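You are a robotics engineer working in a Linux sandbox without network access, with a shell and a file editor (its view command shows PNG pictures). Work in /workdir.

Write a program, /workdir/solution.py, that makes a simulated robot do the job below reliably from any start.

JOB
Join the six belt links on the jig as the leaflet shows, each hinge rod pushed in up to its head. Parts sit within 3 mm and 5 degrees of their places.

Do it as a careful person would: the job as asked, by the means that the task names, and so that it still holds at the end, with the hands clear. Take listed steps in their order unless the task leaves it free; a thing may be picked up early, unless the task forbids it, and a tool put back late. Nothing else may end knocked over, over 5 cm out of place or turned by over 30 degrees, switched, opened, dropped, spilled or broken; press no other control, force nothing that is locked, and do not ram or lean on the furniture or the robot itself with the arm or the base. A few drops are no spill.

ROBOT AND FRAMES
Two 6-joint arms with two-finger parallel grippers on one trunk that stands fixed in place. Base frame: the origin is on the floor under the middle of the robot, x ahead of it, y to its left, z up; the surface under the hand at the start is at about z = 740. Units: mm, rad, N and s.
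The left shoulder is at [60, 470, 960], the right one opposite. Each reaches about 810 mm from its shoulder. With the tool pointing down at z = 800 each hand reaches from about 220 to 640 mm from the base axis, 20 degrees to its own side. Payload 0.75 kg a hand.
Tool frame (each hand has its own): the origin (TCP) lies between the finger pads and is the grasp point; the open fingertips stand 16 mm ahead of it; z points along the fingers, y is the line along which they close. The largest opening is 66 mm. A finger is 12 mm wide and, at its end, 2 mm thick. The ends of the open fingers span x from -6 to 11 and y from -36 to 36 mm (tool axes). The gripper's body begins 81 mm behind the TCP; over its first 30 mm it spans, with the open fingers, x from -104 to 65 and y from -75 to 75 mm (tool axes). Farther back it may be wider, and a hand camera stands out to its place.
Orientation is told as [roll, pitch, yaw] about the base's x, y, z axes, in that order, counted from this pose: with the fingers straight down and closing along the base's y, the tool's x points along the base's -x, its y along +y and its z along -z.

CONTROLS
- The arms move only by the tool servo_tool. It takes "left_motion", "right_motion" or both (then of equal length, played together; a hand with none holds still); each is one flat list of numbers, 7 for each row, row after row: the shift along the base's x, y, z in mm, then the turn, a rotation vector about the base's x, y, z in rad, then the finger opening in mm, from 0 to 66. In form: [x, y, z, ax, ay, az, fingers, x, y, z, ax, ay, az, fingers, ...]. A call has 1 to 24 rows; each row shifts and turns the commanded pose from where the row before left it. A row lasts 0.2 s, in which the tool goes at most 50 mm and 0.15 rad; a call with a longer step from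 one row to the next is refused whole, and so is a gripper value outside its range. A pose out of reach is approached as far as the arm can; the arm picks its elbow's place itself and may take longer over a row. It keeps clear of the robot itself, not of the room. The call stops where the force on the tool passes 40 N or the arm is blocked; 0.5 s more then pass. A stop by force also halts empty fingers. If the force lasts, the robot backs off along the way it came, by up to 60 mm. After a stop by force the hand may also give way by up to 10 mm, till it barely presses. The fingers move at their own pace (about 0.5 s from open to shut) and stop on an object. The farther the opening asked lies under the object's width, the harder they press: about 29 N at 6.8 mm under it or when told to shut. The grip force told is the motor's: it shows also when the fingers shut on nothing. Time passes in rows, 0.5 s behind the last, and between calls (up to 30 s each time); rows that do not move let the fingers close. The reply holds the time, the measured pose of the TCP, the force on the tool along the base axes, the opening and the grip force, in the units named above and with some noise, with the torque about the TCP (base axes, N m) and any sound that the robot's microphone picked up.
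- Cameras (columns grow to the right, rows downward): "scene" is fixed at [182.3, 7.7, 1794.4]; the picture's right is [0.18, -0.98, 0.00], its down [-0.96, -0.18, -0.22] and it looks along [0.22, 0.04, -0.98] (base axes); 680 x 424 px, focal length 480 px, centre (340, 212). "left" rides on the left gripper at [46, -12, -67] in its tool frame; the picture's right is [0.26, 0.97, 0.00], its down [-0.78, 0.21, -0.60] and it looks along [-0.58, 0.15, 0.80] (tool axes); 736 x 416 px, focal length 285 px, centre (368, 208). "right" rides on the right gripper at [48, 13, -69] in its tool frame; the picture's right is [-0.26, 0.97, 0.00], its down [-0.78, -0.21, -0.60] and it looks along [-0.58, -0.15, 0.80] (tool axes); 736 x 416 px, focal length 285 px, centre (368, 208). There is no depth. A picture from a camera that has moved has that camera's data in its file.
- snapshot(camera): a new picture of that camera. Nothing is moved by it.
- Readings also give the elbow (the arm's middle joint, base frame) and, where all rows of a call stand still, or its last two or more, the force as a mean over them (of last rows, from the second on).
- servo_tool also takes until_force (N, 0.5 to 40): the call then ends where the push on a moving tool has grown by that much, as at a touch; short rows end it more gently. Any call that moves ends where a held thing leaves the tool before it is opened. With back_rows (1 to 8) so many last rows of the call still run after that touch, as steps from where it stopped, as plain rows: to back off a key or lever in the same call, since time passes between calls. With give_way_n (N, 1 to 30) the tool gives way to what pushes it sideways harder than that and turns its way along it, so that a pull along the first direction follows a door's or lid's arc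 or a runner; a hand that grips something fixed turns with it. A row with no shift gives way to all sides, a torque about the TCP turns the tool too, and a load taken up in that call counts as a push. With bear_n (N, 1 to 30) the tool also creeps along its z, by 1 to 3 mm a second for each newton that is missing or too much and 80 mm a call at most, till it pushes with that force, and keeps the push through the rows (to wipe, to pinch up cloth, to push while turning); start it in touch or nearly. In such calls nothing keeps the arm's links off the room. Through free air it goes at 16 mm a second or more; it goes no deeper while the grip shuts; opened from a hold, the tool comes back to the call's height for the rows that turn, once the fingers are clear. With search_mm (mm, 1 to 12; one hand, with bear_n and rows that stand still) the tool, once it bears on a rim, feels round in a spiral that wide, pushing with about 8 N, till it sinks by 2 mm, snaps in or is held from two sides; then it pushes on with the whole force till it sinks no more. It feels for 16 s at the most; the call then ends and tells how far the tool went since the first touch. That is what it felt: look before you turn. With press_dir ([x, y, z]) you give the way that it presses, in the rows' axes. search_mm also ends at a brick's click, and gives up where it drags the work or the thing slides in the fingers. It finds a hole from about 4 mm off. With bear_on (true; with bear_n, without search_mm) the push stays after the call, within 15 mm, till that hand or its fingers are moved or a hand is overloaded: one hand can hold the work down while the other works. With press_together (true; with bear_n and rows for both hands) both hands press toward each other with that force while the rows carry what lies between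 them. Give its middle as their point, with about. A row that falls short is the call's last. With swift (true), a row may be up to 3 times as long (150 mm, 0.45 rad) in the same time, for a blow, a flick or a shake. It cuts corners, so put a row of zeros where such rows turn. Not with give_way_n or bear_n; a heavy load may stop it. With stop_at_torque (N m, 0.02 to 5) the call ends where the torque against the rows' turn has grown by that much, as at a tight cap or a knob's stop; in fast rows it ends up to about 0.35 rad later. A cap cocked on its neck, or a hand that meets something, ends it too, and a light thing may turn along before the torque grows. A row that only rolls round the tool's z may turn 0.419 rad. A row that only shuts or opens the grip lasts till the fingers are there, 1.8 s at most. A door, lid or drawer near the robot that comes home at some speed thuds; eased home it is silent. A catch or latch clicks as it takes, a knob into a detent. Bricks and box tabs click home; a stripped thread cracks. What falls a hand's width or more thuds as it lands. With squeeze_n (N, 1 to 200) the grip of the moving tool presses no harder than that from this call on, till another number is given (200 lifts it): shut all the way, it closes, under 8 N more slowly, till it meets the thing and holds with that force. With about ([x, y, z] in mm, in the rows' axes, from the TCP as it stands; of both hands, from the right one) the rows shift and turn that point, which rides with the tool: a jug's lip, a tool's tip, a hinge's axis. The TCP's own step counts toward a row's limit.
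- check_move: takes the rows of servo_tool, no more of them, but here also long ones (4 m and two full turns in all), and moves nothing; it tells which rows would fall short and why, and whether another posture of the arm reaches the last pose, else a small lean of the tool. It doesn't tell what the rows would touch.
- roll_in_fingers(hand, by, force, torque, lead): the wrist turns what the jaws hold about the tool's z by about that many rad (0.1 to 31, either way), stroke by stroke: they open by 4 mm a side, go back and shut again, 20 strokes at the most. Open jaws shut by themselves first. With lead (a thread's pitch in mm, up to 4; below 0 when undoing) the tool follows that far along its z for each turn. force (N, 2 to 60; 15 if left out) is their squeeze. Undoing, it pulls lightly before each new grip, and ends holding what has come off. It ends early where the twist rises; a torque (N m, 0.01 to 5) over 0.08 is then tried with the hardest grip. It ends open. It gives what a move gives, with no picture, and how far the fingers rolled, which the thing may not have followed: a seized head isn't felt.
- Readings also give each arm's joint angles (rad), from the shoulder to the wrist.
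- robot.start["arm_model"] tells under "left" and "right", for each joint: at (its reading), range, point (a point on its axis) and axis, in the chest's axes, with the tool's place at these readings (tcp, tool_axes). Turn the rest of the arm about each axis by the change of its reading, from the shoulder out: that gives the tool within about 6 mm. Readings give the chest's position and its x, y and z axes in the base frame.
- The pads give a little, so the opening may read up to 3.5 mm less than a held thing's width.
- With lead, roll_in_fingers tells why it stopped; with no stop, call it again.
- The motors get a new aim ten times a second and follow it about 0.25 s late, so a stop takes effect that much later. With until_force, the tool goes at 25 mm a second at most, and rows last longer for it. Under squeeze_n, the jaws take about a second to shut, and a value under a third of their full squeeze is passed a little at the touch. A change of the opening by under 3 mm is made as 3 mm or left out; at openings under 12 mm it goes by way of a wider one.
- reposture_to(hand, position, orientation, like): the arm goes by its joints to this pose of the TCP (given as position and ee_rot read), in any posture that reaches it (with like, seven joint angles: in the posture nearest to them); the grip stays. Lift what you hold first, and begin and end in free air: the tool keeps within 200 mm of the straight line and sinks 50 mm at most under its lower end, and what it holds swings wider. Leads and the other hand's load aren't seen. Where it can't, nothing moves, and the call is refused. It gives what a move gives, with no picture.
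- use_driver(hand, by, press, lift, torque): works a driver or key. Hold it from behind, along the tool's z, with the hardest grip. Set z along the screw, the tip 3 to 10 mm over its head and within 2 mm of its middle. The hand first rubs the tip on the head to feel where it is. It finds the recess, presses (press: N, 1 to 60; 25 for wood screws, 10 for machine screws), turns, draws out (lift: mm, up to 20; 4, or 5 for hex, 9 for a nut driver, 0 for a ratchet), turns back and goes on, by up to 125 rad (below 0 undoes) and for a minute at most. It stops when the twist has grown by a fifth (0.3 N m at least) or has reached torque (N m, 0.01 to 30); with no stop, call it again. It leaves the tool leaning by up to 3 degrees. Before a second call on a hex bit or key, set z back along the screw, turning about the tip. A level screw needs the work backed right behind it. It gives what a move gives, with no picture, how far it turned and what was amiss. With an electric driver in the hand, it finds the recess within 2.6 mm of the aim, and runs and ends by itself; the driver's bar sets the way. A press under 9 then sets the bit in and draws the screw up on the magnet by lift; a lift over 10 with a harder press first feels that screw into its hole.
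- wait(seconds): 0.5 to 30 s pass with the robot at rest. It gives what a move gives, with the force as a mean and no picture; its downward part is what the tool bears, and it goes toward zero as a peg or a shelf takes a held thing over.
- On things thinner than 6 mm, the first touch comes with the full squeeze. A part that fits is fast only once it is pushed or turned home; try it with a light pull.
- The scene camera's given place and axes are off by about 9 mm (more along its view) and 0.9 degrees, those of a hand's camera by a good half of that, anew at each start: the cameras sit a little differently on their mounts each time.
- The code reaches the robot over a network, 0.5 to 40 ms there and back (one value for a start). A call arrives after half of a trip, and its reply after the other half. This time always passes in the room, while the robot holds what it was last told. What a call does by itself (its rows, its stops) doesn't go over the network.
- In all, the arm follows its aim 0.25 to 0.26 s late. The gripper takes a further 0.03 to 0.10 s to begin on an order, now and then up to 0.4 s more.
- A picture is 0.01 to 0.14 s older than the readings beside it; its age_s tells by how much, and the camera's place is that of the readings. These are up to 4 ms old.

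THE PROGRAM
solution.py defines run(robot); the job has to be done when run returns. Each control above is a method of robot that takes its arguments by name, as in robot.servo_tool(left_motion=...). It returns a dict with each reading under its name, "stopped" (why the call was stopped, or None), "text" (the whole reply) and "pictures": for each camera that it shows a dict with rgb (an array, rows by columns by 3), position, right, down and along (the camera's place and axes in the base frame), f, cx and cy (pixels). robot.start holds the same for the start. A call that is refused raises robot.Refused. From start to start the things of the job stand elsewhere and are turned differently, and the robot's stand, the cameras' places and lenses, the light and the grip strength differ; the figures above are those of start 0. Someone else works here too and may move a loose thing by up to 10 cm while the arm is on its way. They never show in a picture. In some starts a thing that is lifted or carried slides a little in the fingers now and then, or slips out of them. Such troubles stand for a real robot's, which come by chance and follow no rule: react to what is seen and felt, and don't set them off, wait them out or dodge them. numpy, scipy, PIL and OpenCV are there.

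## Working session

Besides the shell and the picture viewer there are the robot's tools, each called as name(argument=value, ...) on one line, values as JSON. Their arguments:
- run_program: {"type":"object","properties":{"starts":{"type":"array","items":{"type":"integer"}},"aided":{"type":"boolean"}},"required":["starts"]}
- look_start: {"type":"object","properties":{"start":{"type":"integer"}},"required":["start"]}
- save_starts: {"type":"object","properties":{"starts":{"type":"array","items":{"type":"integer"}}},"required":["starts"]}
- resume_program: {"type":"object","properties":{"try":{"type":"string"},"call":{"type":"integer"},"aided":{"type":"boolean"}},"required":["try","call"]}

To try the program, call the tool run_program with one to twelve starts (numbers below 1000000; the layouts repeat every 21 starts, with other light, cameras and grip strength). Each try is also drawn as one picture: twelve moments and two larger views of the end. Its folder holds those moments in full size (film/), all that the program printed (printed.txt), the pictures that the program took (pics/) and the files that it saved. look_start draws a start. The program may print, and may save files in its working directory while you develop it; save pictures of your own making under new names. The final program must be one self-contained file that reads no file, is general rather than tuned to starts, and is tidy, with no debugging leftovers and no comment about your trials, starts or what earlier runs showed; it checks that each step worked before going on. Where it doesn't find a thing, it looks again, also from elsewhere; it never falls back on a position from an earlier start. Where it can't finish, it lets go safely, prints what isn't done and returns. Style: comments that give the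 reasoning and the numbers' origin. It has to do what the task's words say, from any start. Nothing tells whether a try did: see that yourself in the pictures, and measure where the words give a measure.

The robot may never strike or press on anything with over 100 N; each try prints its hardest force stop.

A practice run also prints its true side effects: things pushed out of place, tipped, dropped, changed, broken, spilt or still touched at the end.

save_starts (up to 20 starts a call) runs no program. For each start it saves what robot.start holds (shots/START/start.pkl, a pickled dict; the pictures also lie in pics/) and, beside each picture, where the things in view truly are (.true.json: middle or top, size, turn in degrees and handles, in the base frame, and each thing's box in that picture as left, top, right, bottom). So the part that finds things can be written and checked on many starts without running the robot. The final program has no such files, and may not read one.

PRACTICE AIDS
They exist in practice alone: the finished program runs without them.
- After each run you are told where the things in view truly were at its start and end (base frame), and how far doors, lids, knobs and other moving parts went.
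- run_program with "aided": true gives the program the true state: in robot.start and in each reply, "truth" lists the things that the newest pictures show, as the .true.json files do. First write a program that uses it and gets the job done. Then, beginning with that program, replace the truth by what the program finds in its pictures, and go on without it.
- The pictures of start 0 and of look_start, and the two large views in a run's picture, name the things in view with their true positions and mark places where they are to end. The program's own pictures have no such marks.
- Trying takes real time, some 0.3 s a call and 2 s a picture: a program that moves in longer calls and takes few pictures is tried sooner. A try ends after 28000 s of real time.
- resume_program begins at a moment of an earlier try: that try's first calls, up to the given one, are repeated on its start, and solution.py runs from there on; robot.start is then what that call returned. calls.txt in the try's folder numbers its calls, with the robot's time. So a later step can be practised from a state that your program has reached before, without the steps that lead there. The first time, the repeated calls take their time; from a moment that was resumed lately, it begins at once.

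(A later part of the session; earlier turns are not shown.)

```bash
cd /workdir && ls && wc -l src/* && cat dev/build.sh && cat dev/drops.py && cat dev/hooks.py
```

```text
crop.py
dev
mont.py
my
ortho.py
pics
runs
shots
solution.py
src
start0
    13 src/00_header.py
    91 src/10_base.py
   300 src/20_shapes.py
   280 src/30_view.py
   213 src/40_scene.py
   244 src/50_arm.py
   315 src/60_room.py
   306 src/70_plan.py
    79 src/75_rodplan.py
   162 src/80_links.py
   161 src/85_rods.py
   102 src/90_search.py
    87 src/95_run.py
  2353 total
#!/bin/bash
# build.sh [extra files]: development build with hooks;  build.sh final: the clean file
cd /workdir
if [ "$1" = final ]; then cat src/*.py > solution.py; else cat src/*.py dev/hooks.py "$@" > solution.py; fi
python -m py_compile solution.py && echo built; rm -rf __pycache__


# ================= development: open the fingers on the way, to practise picking parts up again
_DR = dict(plan=None, carries={'link': 0, 'rod': 0}, load=None, armed=None, rows=0)
_play0 = Arm.play
def _play(s, goals, **k):
    room = _D['room']
    if _DR['plan'] is None:
        rng = np.random.default_rng(int(abs(s.robot.start['left_position'][0]) * 10) + DROP_SEED)
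        _DR['plan'] = {(kind, int(n)): (rng.uniform(10, 130) if rng.random() < 0.75 else None, int(rng.integers(3, 12)))
                       for kind, top, count in (('link', 9, N_LINK), ('rod', 7, N_ROD)) for n in rng.choice(np.arange(1, top), count, replace=False)}
        _log('DROP PLAN', _DR['plan'])
    if s.load and room and s.width == 0:
        kind = 'rod' if s.load.shape is ROD else 'link'
        if _DR['load'] is not s.load:
            _DR['load'] = s.load; _DR['carries'][kind] += 1; _DR['rows'] = 0
            _DR['armed'] = _DR['plan'].get((kind, _DR['carries'][kind]))
        if _DR['armed']:
            near, rows = _DR['armed']
            hinge = min(set(range(5)) - room.closed)
            goal = apply(room.jig.T @ (HINGES[hinge] @ pose((0, -50, 0)) if kind == 'rod' else SLOTS[len(room.belt)]), (0, 0, 0))
            for n, q in enumerate(goals):
                _DR['rows'] += 1
                p = apply(s.true_pose(q) @ s.load.T, s.load.shape.middle)
                if (norm((p - goal)[:2]) < near + 30 * (kind == 'rod')) if near else _DR['rows'] > rows + 3:
                    _DR['armed'] = None
                    _play0(s, goals[:n + 1]); s.width = 24; _play0(s, [s.goal] * 4); s.width = 0; _play0(s, [s.goal] * 4)
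                    _log('DROPPED', s.load.shape.colour, p, 'from goal', p - goal, 'opening', s.opening)
                    return 'the held thing left the tool'
    return _play0(s, goals, **k)
Arm.play = _play


# ================= development hooks
import pickle as _pk, time as _time, sys as _sys, os as _os, traceback as _tb
from PIL import Image as _Im, ImageDraw as _ID
np.set_printoptions(precision=1, suppress=True, linewidth=200)
_D = dict(n=0, calls=0, t=0.0, truth={}, room=None, fits=0, pic=0)
_LOG = open('log.txt', 'w')
def _log(*a): print(f"[{_D['calls']}|{_D['t']:.0f}]", *a, flush=True, file=_LOG)
def _f6(x): return f"{np.round(x[:3],1)}{np.round(np.degrees(x[3:]),1)}"
class _Robot:
    def __init__(s, r): s.r = r; s.start = r.start; s.Refused = r.Refused
    def __getattr__(s, k):
        def f(**kw):
            rep = getattr(s.r, k)(**kw); _D['calls'] += 1; _D['t'] = rep.get('t', _D['t'])
            if k == 'snapshot': _D['pic'] += 1
            for x in rep.get('truth') or []: _D['truth'][x['name']] = x
            _D['last_truth'] = rep.get('truth') or _D.get('last_truth')
            if rep.get('stopped'): _log('STOPPED', rep['stopped'])
            if 'out of reach' in rep['text'] or 'sound' in rep['text'].lower() and 'sound: none' not in rep['text'].lower():
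                _log('TEXT', [l for l in rep['text'].split('\n') if 'reach' in l or 'ound' in l])
            return rep
        return f
def _overlay(view, parts, name, text):
    P, T = view.outline(parts); s = 2
    im = _Im.fromarray(view.rgb.astype('u1')).resize(tuple(int(v) for v in view.size * s), _Im.BICUBIC); d = _ID.Draw(im)
    if len(P):
        uv = view.project(P)[0]; gap, st = view.nearest_edges(uv, view.normals(P, T), 2)
        for p, e, w in zip((uv + .5) * s, gap, st): d.rectangle([p[0] - 1, p[1] - 1, p[0], p[1]], fill='cyan' if w < view.faint else 'lime' if abs(e) < .8 else 'red')
    im = im.rotate(180); _ID.Draw(im).text((2, 2), text, fill='magenta'); im.save(name, quality=88)
_fit0 = Fit.__init__
def _fit(s, views, parts, pivot, sigma, search=0):
    _fit0(s, views, parts, pivot, sigma, search)
    who = _sys._getframe(1).f_code.co_name
    if who in ('settle', 'find_stray'): return
    _D['fits'] += 1
    text = f"fit{_D['fits']} {who} sc {s.score:.2f} n {s.count} mv {_f6(offset(pivot, s.move @ pivot))} sd {_f6(np.sqrt(np.diag(s.spread)))}"
    _log('   ', text)
    for k, v in enumerate(views):
        _overlay(v, [(sh, s.move @ T) for sh, T in parts], f"f{_D['fits']:03d}{'abc'[k]}.jpg", text)
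    if SAVE_FITS:
        def name(sh): return next((k for k, v in _SH.items() if v is sh), None)
        _pk.dump(dict(who=who, views=[(v.rgb.astype('u1'), v.f, v.centre, v.camera, [(name(a), b) for a, b in v.screens]) for v in views],
                      parts=[(name(a), b) for a, b in parts], pivot=pivot, sigma=sigma, search=search, move=s.move), open(f"f{_D['fits']:03d}.pkl", 'wb'))
Fit.__init__ = _fit
_SH = dict(JIG=JIG, ROD=ROD, LEAFLET=LEAFLET, REST=REST, GRIPPER=GRIPPER, **LINKS, **{f'F{k}': v for k, v in FINGERS.items()}, **{f'S{k}': v for k, v in FINGER_SHADES.items()})
SAVE_FITS = True
_app0 = Arm.approach
def _app(s, T, way, tolerance, point=FINGER_TIP, *a, **k):
    c = _D['calls']; ok = _app0(s, T, way, tolerance, point, *a, **k)
    _log(f"    approach {s.hand} ok={ok} n={_D['calls']-c} miss {s.miss(T, point)} turn {np.degrees(step(s.tool, T)[3:])} lag {s.lag*1000} F {s.force}")
    return ok
Arm.approach = _app
_grip0 = Arm.grip
def _grip(s, width, *a, **k):
    m = s.miss(s.true_pose(s.goal), FINGER_TIP); _grip0(s, width, *a, **k); _log(f"    grip {s.hand} {width} -> {s.opening} miss before {m} F {s.force}")
Arm.grip = _grip
class _P(_pk.Pickler):
    def persistent_id(s, o):
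        if isinstance(o, _Robot): return 'robot'
        if isinstance(o, Shape): return next(k for k, v in _SH.items() if v is o)
def _save(room, tag):
    def d(o):
        if isinstance(o, Thing): return ('T', next(k for k, v in _SH.items() if v is o.shape), o.T, o.askew, id(o))
        if isinstance(o, Arm): return ('A', {k: d(v) for k, v in vars(o).items() if k != 'robot'})
        if isinstance(o, list): return [d(v) for v in o]
        if isinstance(o, dict): return {k: d(v) for k, v in o.items()}
        return o
    _pk.dump({k: d(v) for k, v in vars(room).items() if k not in ('robot', 'scene')}, open(f"state_{_D['calls']}.pkl", 'wb'))
def _load(robot, path):
    memo = {}
    def u(o):
        if isinstance(o, tuple) and isinstance(o[0], str) and o[0] == 'T': return Thing(_SH[o[1]], o[2]) if len(o) == 3 else memo.setdefault(o[4], Thing(_SH[o[1]], o[2], o[3]))
        if isinstance(o, tuple) and isinstance(o[0], str) and o[0] == 'A':
            a = Arm.__new__(Arm); vars(a).update({k: u(v) for k, v in o[1].items()}); a.robot = robot; return a
        if isinstance(o, list): return [u(v) for v in o]
        if isinstance(o, dict): return {k: u(v) for k, v in o.items()}
        return o
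    room = Room.__new__(Room); vars(room).update(u(_pk.loads(path) if isinstance(path, bytes) else _pk.load(open(path, 'rb')))); room.robot = robot
    vars(room).setdefault('searches', {s.colour: 0 for s in PARTS})
    if 'links' in vars(room): room.loose = vars(room).pop('links') + vars(room).pop('rods'); room.spotted = []; room.ghosts = []; room.lost = []
    return room
_sur0 = Room.survey
def _sur(s, *a, **k):
    r = _sur0(s, *a, **k); _D['room'] = s; _save(s, '')
    _log('SURVEY belt', len(s.belt), 'hinged', list(s.hinged), 'links', [(l.shape.colour[0], *l.T[:2, 3].round().astype(int).tolist()) for l in s.lying_about(*LINKS.values())], 'rods', len(s.lying_about(ROD)), 'spotted', len(s.spotted))
    return r
Room.survey = _sur
_take0 = take
def take(room, p, *a, **k):
    _log(f"TAKE {p.thing.shape.colour}{' ASKEW' * p.thing.askew} {p.arm.hand} cost {p.cost:.1f} at {p.thing.T[:3,3]} lean {np.degrees(np.arccos(np.clip(-p.tool[2,2],-1,1))):.0f} tip {apply(p.hold.T,FINGER_TIP)} w {p.width} slide {p.slide} way {p.way}")
    return _take0(room, p, *a, **k)
_learn0 = Arm.learn
def _learn(s, true):
    _learn0(s, true); _log(f"      learn {s.hand} n={len(s.sightings)} off {s.offsets*1000} shift {s.shift} local {_f6(s.local)}")
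Arm.learn = _learn
_mis0 = Mishap.__init__
def _mis(s, *a): _mis0(s, *a); _D['room'] and _save(_D['room'], ''); _log('MISHAP', *a, [f.name for f in _tb.extract_stack()[-6:-1]])
Mishap.__init__ = _mis
_fs0 = find_stray
def find_stray(views, shape, starts, alike, **k):
    starts = list(starts); t0 = _time.process_time(); r = _fs0(views, shape, starts, alike, **k); _D['fits'] += 1; view = views[0]
    text = f"fit{_D['fits']} strays {shape.colour} views {len(views)} starts {len(starts)} cpu {_time.process_time()-t0:.0f} " + ' '.join(f"{t.T[:3,3]} tilt {np.degrees(np.arccos(np.clip(t.T[2,2],-1,1))):.0f} hd {np.degrees(heading(t.T)):.0f}" for t in r)
    _log('   ', text); _overlay(view, [tuple(t) for t in r] or [(shape, pose())], f"f{_D['fits']:03d}a.jpg", text)
    def name(sh): return next((k for k, v in _SH.items() if v is sh), None)
    _pk.dump(dict(who='strays', views=[(v.rgb.astype('u1'), v.f, v.centre, v.camera, [(name(a), b) for a, b in v.screens]) for v in views], parts=[(name(shape), T) for T in starts], shape=name(shape), alike=[t.T for t in alike], k=k), open(f"f{_D['fits']:03d}.pkl", 'wb'))
    return r
_run0 = run
def run(robot):
    t = _time.time(); r = _Robot(robot)
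    try: globals().get('dev_run', _run0)(r)
    finally: _log('END real', round(_time.time() - t), 'cpu', round(_time.process_time()), 'pics', _D['pic'])
```

```bash
cd /workdir && cat src/00_header* src/10_base* src/20_shapes*
```

```text
"""Sets six belt links on their jig and joins them with five hinge rods.

The scene camera gives a rough map of the table before every move. All fine work is done by the
hands' cameras: measured shapes of the jig, the links and the rods are fitted to the edges in
their pictures, which also shows by how much the arms' readings are off.

A link is taken by its rib, measured in the fingers, lowered onto its teeth and looked at again.
A rod is taken by its head, lined up with its hinge under both hands' cameras, pushed in, and
seen to be home. A part that no arm can take all the way goes by a free spot on the table.
When a step fails, the hands are emptied, lost parts are looked for, and the move is planned anew.

Poses are 4 x 4 matrices; lengths are in mm and angles in rad.
"""
import itertools

import cv2
import numpy as np
from scipy.optimize import least_squares
from scipy.spatial import ConvexHull
from scipy.spatial.transform import Rotation

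HANDS = ("left", "right")
UP = np.array([0.0, 0.0, 1.0])
TABLE = 740.0                   # height of the work surface, from the task


class Mishap(Exception):
    """A step went wrong; the things have to be looked at anew."""


# ---------------------------------------------------------------- poses

def rot(axis, angle):
    c, s = np.cos(angle), np.sin(angle)
    i, j = {"x": (1, 2), "y": (2, 0), "z": (0, 1)}[axis]
    R = np.eye(3)
    R[i, i], R[i, j], R[j, i], R[j, j] = c, -s, s, c
    return R


def pose(p=(0, 0, 0), R=None):
    T = np.eye(4)
    T[:3, 3] = p
    if R is not None:
        T[:3, :3] = R
    return T


def inv(T):
    return pose(-T[:3, :3].T @ T[:3, 3], T[:3, :3].T)


def apply(T, points):
    return np.asarray(points, float) @ T[:3, :3].T + T[:3, 3]


def twist(x):
    """The pose of a shift x[:3] and a rotation vector x[3:]."""
    return pose(x[:3], Rotation.from_rotvec(x[3:]).as_matrix())


def step(A, B):
    """Shift and rotation vector, both in the outer frame, that lead from pose A to B."""
    turn = Rotation.from_matrix(B[:3, :3] @ A[:3, :3].T).as_rotvec()
    return np.r_[B[:3, 3] - A[:3, 3], turn]


def offset(A, B):
    """Pose B as a shift and a rotation vector in the axes of A."""
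    return step(np.eye(4), inv(A) @ B)


def shifted(T, by):
    return pose(by) @ T


def nudged(T, by):
    """The pose after a step as step() gives it."""
    return pose(T[:3, 3] + by[:3], Rotation.from_rotvec(by[3:]).as_matrix() @ T[:3, :3])


def between(A, B, count):
    """So many poses on the straight way from A to B, the last of them B."""
    return [nudged(A, step(A, B) * k / count) for k in range(1, count + 1)]


def wrap(angle):
    return (angle + np.pi) % (2 * np.pi) - np.pi


def norm(v):
    return float(np.linalg.norm(v))


def heading(T):
    """Direction of a part's long (y) axis over the table."""
    return np.arctan2(T[1, 1], T[0, 1])


def flat(x, y, z, direction):
    """A level pose whose y axis points in this direction."""
    return pose((x, y, z), rot("z", direction - np.pi / 2))


# ---------------------------------------------------------------- shapes

def box(x, y, z):
    """The corners of a box with these ranges."""
    return np.array(list(itertools.product(x, y, z)), float)


def convex(corners):
    """A solid as its faces' planes, and the middle and radius of a ball around it."""
    corners = np.array(corners, float)
    planes = np.unique(ConvexHull(corners).equations.round(6), axis=0)
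    middle = corners.mean(0)
    return planes, middle, np.linalg.norm(corners - middle, axis=1).max()


def wire(corners, gap):
    """Points along the twelve edges of a solid whose corners are listed like a box's."""
    pairs = [(corners[i], corners[i + bit]) for i in range(8) for bit in (1, 2, 4) if not i & bit]
    points = [np.linspace(a, b, int(norm(b - a) / gap) + 2) for a, b in pairs]
    return np.unique(np.concatenate(points).round(3), axis=0)


class Shape:
    """A part as the cameras see it: points on its edges, and solids that hide things."""

    def __init__(self, colour=None, middle=(0, 0, 0)):
        self.colour, self.middle = colour, middle
        self.edges = np.zeros((0, 4, 3))    # point, tangent, normals of the two faces
        self.rounds = []                    # cones along y, whose outline depends on the view
        self.solids = []
        self.bulk = []                      # a few coarser solids, to keep clear of
        self.skin = np.zeros((0, 3))        # points on these, for when the part is carried

    def solid(self, corners):
        self.solids.append(convex(corners))

    def keep_off(self, x, y, z):
        self.bulk.append(convex(box(x, y, z)))
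        self.skin = np.r_[self.skin, wire(box(x, y, z), 10)]

    def line(self, a, b, n1, n2, gap=2.5):
        a, b = np.array(a, float), np.array(b, float)
        count = max(1, round(norm(b - a) / gap))
        rows = [(a + (b - a) * (k + 0.5) / count, (b - a) / norm(b - a), n1, n2)
                for k in range(count)]
        self.edges = np.concatenate([self.edges, rows])

    def block(self, x, y, low, z0, z1, top=None, foot=True, gap=2.5):
        """An upright block of half sizes low, tapering to the half sizes top."""
        top = top or low
        signs = ((-1, -1), (1, -1), (1, 1), (-1, 1))
        lo = np.array([(x + a * low[0], y + b * low[1], z0) for a, b in signs], float)
        hi = np.array([(x + a * top[0], y + b * top[1], z1) for a, b in signs], float)
        sides = np.cross(np.roll(lo, -1, 0) - lo, hi - lo)
        for i in range(4):
            self.line(hi[i - 1], hi[i], sides[i - 1], (0, 0, 1), gap)
            self.line(lo[i], hi[i], sides[i - 1], sides[i], gap)
            if foot:
                self.line(lo[i - 1], lo[i], sides[i - 1], (0, 0, -1), gap)
        self.solid(np.r_[lo, hi])

    def ring(self, x, y, z, radius, face, bore=False):
        """A circle round the y direction on an end face that looks along face * y."""
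        rows = []
        for a in (np.arange(14) + 0.5) * 2 * np.pi / 14:
            out, end = np.array([np.cos(a), 0, np.sin(a)]), (0, face, 0)
            rows.append(((x, y, z) + radius * out, (-out[2], 0, out[0]), end, end if bore else out))
        self.edges = np.concatenate([self.edges, rows])

    def cone(self, x, z, y0, y1, r0, r1):
        self.rounds.append((x, z, y0, y1, r0, r1))
        self.solid([(x + r * np.cos(a), y, z + r * np.sin(a))
                    for y, r in ((y0, r0), (y1, r1)) for a in np.arange(10) * np.pi / 5])

    def outline(self, eye):
        """Points and tangents of the edges that face an eye (given in the part's frame)."""
        facing = (np.einsum("nkj,nj->nk", self.edges[:, 2:], eye - self.edges[:, 0]) > 0).any(1)
        points, tangents = [self.edges[facing, 0]], [self.edges[facing, 1]]
        for x, z, y0, y1, r0, r1 in self.rounds:
            slope = (r1 - r0) / (y1 - y0)
            cosine = (r0 + slope * (eye[1] - y0)) / max(np.hypot(eye[0] - x, eye[2] - z), 1e-6)
            if abs(cosine) >= 1:
                continue
            y = np.arange(y0 + 1, y1, 2.0)
            r = r0 + slope * (y - y0)
            for side in (-1, 1):
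                a = np.arctan2(eye[2] - z, eye[0] - x) + side * np.arccos(cosine)
                points.append(np.c_[x + r * np.cos(a), y, z + r * np.sin(a)])
                tangents.append(np.tile((slope * np.cos(a), 1, slope * np.sin(a)), (len(y), 1)))
        return np.concatenate(points), np.concatenate(tangents)

    def hides(self, eye, points):
        """Which points lie behind this part for the eye (all in the part's frame)."""
        hidden = np.zeros(len(points), bool)
        rays = points - eye
        units = rays / np.linalg.norm(rays, axis=1)[:, None]
        for planes, middle, radius in self.solids:
            to = middle - eye
            near = np.flatnonzero(~hidden & (to @ to - (units @ to) ** 2 < radius ** 2))
            if len(near):
                # The solid is taken 0.2 mm small, so that it doesn't hide its own edges.
                rate = rays[near] @ planes[:, :3].T
                cut = -(planes[:, :3] @ eye + planes[:, 3] + 0.2) / np.where(rate == 0, 1e-9, rate)
                enters = np.where(rate < 0, cut, 0).max(1)
                hidden[near] = enters < np.minimum(np.where(rate >= 0, cut, 1).min(1), 1)
        return hidden


class Thing:
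    """A shape at a pose; it unpacks like the pairs that Fit and clearance take."""

    def __init__(self, shape, T, askew=False):
        self.shape, self.T = shape, T
        self.askew = askew                  # it lies tilted, or on top of something

    def __iter__(self):
        return iter((self.shape, self.T))

    @property
    def middle(self):
        return apply(self.T, self.shape.middle)

    def is_at(self, other, within=None):
        """Whether this may be the other part; two rods can lie much closer than two links."""
        within = within or (20 if self.shape is ROD else 30)
        return self.shape is other.shape and norm((self.middle - other.middle)[:2]) < within


# All sizes of parts were measured by fitting these shapes to close pictures of them.
# Links and jig: x runs along the belt, y along the hinges away from the robot, z up.
PITCH = 50.0                    # from hinge to hinge
HINGE_Z = 7.0                   # hinge axis over a link's underside
BODY_Z = 14.0                   # a link's body; its rib stands on it
HALF_WIDTH = 42.0               # from a link's middle to its end faces
KNUCKLES = (35.4, 7.1, -21.2)   # where they are along the hinge on the side toward -x
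RIB_TOP = {"blue": 29.0, "yellow": 29.0, "white": 50.0}
JIG_Z = TABLE + 45.0            # top of the jig's plate
TOOTH_Z = 9.0
HEAD, HEAD_RADIUS, SHAFT = 18.0, 5.5, 83.0
ROD_Z = TABLE + 29.0            # axis of a rod that lies in the rest
# The leaflet, from left to right: its steps 2 to 4 set these down, step 5 adds the rods.
BELT = ("blue", "white", "blue", "yellow", "white", "blue")


def link_shape(colour):
    """Three knuckles a side, staggered so that the link is the same after half a turn."""
    s = Shape(colour, (0, 0, HINGE_Z))
    s.block(0, 0, (16.9, HALF_WIDTH), 0, BODY_Z)
    s.block(0, 0, (2.2, 40), BODY_Z, RIB_TOP[colour])
    for side, y in itertools.product((-1, 1), KNUCKLES):
        x, y = side * PITCH / 2, -side * y
        s.cone(x, HINGE_Z, y - 6.1, y + 6.1, 7.1, 7.1)
        s.solid(box((side * 16, x), (y - 6.1, y + 6.1), (0.7, 13.3)))
        for face in (-1, 1):
            s.ring(x, y + 6.1 * face, HINGE_Z, 7.1, face)
            s.ring(x, y + 6.1 * face, HINGE_Z, 3.9, face, bore=True)
            s.line((side * 17, y + 6.1 * face, 13.3), (side * 22, y + 6.1 * face, 13.3),
                   (0, 0, 1), (0, face, 0))
    s.keep_off((-32, 32), (-HALF_WIDTH, HALF_WIDTH), (0, BODY_Z))
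    s.keep_off((-2.2, 2.2), (-40, 40), (BODY_Z, RIB_TOP[colour]))
    return s


def jig_shape():
    """A plate on two legs, with a pair of tapered teeth for each link."""
    s = Shape()
    s.block(0, 0, (164, 39), -11.8, 0, gap=3)
    for k, y in itertools.product(range(6), (-26, 26)):
        s.block((k - 2.5) * PITCH, y, (5.6, 6.6), 0, 5, gap=4)
        s.block((k - 2.5) * PITCH, y, (5.6, 6.6), 5, TOOTH_Z, (3.6, 4.6), foot=False, gap=4)
    for x in (-140, 140):
        s.solid(box((x - 12, x + 12), (-20, 20), (-45, -12)))
        s.keep_off((x - 12, x + 12), (-20, 20), (-45, -12))
        s.keep_off((x, x * 1.22), (-12, 12), (-45, -38))        # the leg's foot
    s.keep_off((-164, 164), (-39, 39), (-12, 0))
    s.keep_off((-131, 131), (-32, 32), (0, TOOTH_Z))
    return s


def rod_shape():
    """Its origin is at the head's shoulder, and y runs to the point."""
    s = Shape("orange", (0, (SHAFT - HEAD) / 2, 0))
    s.cone(0, 0, -HEAD + 0.4, 0, 5.4, 5.4)
    s.cone(0, 0, 0, SHAFT - 6.5, 2.75, 2.75)
    s.cone(0, 0, SHAFT - 6.5, SHAFT, 2.75, 1.1)
    s.ring(0, -HEAD + 0.4, 0, 5.3, -1)
    s.ring(0, 0, 0, 5.3, 1)
    s.ring(0, SHAFT, 0, 1.1, 1)
    s.keep_off((-HEAD_RADIUS, HEAD_RADIUS), (-HEAD, 0), (-HEAD_RADIUS, HEAD_RADIUS))
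    s.keep_off((-2.7, 2.7), (0, SHAFT), (-2.7, 2.7))
    return s


END_FOR_END = pose((0, SHAFT - HEAD, 0), rot("z", np.pi))


def lying(x, y, direction):
    """A rod on the table: it rests on its head's shoulder and on the end of its shaft."""
    return flat(x, y, TABLE + HEAD_RADIUS, direction) @ pose(R=rot("x", -2.75 / 76.5))


def leaflet_shape():
    """An A3 sheet that leans back on a prop; the origin is the middle of its lower edge."""
    s = Shape()
    corners = [(-210, 0, 1), (210, 0, 1), (210, 140, 263), (-210, 140, 263)]
    for k in range(4):
        s.line(corners[k - 1], corners[k], (0, -1, 0.5), (0, -1, 0.5), 8)
    for x in (-210, 210):
        s.line((x, 0, 1), (x, 193, 1), (x, 0, 0), (x, 0, 0), 8)
    s.solid(corners + [(-210, 193, 0), (210, 193, 0)])
    s.bulk = s.solids
    return s


def rest_shape():
    """The rods' rest, as an obstacle only: two rails on a board."""
    s = Shape()
    s.keep_off((-100, 100), (-32, -20), (0, 31))
    s.keep_off((-100, 100), (20, 32), (0, 31))
    s.keep_off((-100, 100), (-40, 40), (0, 12))
    return s


# A finger in the tool frame, with y counted outward from half the opening: a wedge, and the
# round root behind it. Triangulated from the hand cameras' pictures at two openings.
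FINGER_TIP = np.array([4.7, 0.0, 16.0])
FINGER_WEDGE = np.array([(9.6, 0, 16), (-0.3, 0, 16), (9.6, 1.7, 16), (-0.3, 1.7, 16),
                         (19.3, 5.7, -35.5), (-19.1, 5.2, -35.5),
                         (19.7, 24.8, -35.5), (-19.1, 24.8, -35.5)])
FINGER_ROOT = np.array([(x, y, z) for x, z in ((19, -35), (26, -43), (27, -52), (21, -59),
                                               (11, -81), (-30, -81), (-19, -35))
                        for y in (-0.11 * (z - 16), 28)])


def finger_shape(side, grow=0.0):
    """The finger on this side of the tool's y; grow widens it as a thing that hides others."""
    s = Shape()
    for corners in (FINGER_WEDGE, FINGER_ROOT):
        spread = [c + grow * np.array(d) for c in corners
                  for d in itertools.product((-1, 1), repeat=3)]
        s.solid(np.array(spread) * (1, side, 1))
    w = FINGER_WEDGE * (1, side, 1)
    front, back, inner, outer = (1, 0, 0.18), (-1, 0, 0.2), (0, -side, -0.1), (0, side, 0.45)
    s.line(w[0], w[1], inner, inner, 1.0)
    s.line(w[1], w[5], inner, back, 1.5)
    s.line(w[0], w[4], inner, front, 1.5)
    s.line(w[2], w[6], outer, front, 1.5)
    s.bulk = s.solids
    return s


LINKS = {colour: link_shape(colour) for colour in RIB_TOP}
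JIG, ROD, LEAFLET, REST = jig_shape(), rod_shape(), leaflet_shape(), rest_shape()
PARTS = [*LINKS.values(), ROD]
FINGERS = {side: finger_shape(side) for side in (-1, 1)}
FINGER_SHADES = {side: finger_shape(side, grow=1.2) for side in (-1, 1)}


def fingers(tool, width, shapes=FINGER_SHADES):
    return [(shapes[side], tool @ pose((0, side * width / 2, 0))) for side in (-1, 1)]


# The rest of a gripper, as the other hand's camera shows it: the fingers' rail, the motors,
# the box on the far side, and the camera (on its place for either hand).
GRIPPER_BOXES = [box((-24, 24), (-75, 75), (-100, -66)), box((-35, 35), (-35, 35), (-230, -100)),
                 box((-110, -25), (-25, 25), (-137, -92)), box((24, 65), (-24, 24), (-92, -70))]
GRIPPER = Shape()
GRIPPER.solids = GRIPPER.bulk = [convex(corners) for corners in GRIPPER_BOXES]
# The beam that carries the arms, in the base frame: there check_move begins to refuse.
BEAM = Shape()
BEAM.keep_off((0, 168), (-800, 800), (TABLE, 830))
BODY_SKIN = np.concatenate([wire(corners, 14) for corners in GRIPPER_BOXES])
FINGER_SKIN = np.r_[wire(FINGER_WEDGE, 6), wire(box((-27, 26), (5, 28), (-66, -42)), 12)]


def finger_skin(width):
    finger = FINGER_SKIN + (0, width / 2, 0)
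    return np.r_[finger, finger * (1, -1, 1)]


def hidden(eye, points, parts):
    """Which points lie behind any of these parts for the eye."""
    behind = np.zeros(len(points), bool)
    for shape, T in parts:
        behind[~behind] = shape.hides(apply(inv(T), eye), apply(inv(T), points[~behind]))
    return behind


def clearance(points, parts, enough=40.0):
    """How far the points stay from these parts, at least; more than enough isn't told."""
    least = enough
    for shape, T in parts:
        local = (points - T[:3, 3]) @ T[:3, :3]
        for planes, middle, radius in shape.bulk:
            near = local[((local - middle) ** 2).sum(1) < (radius + enough) ** 2]
            if len(near):
                least = min(least, (near @ planes[:, :3].T + planes[:, 3]).max(1).min())
    return least
```

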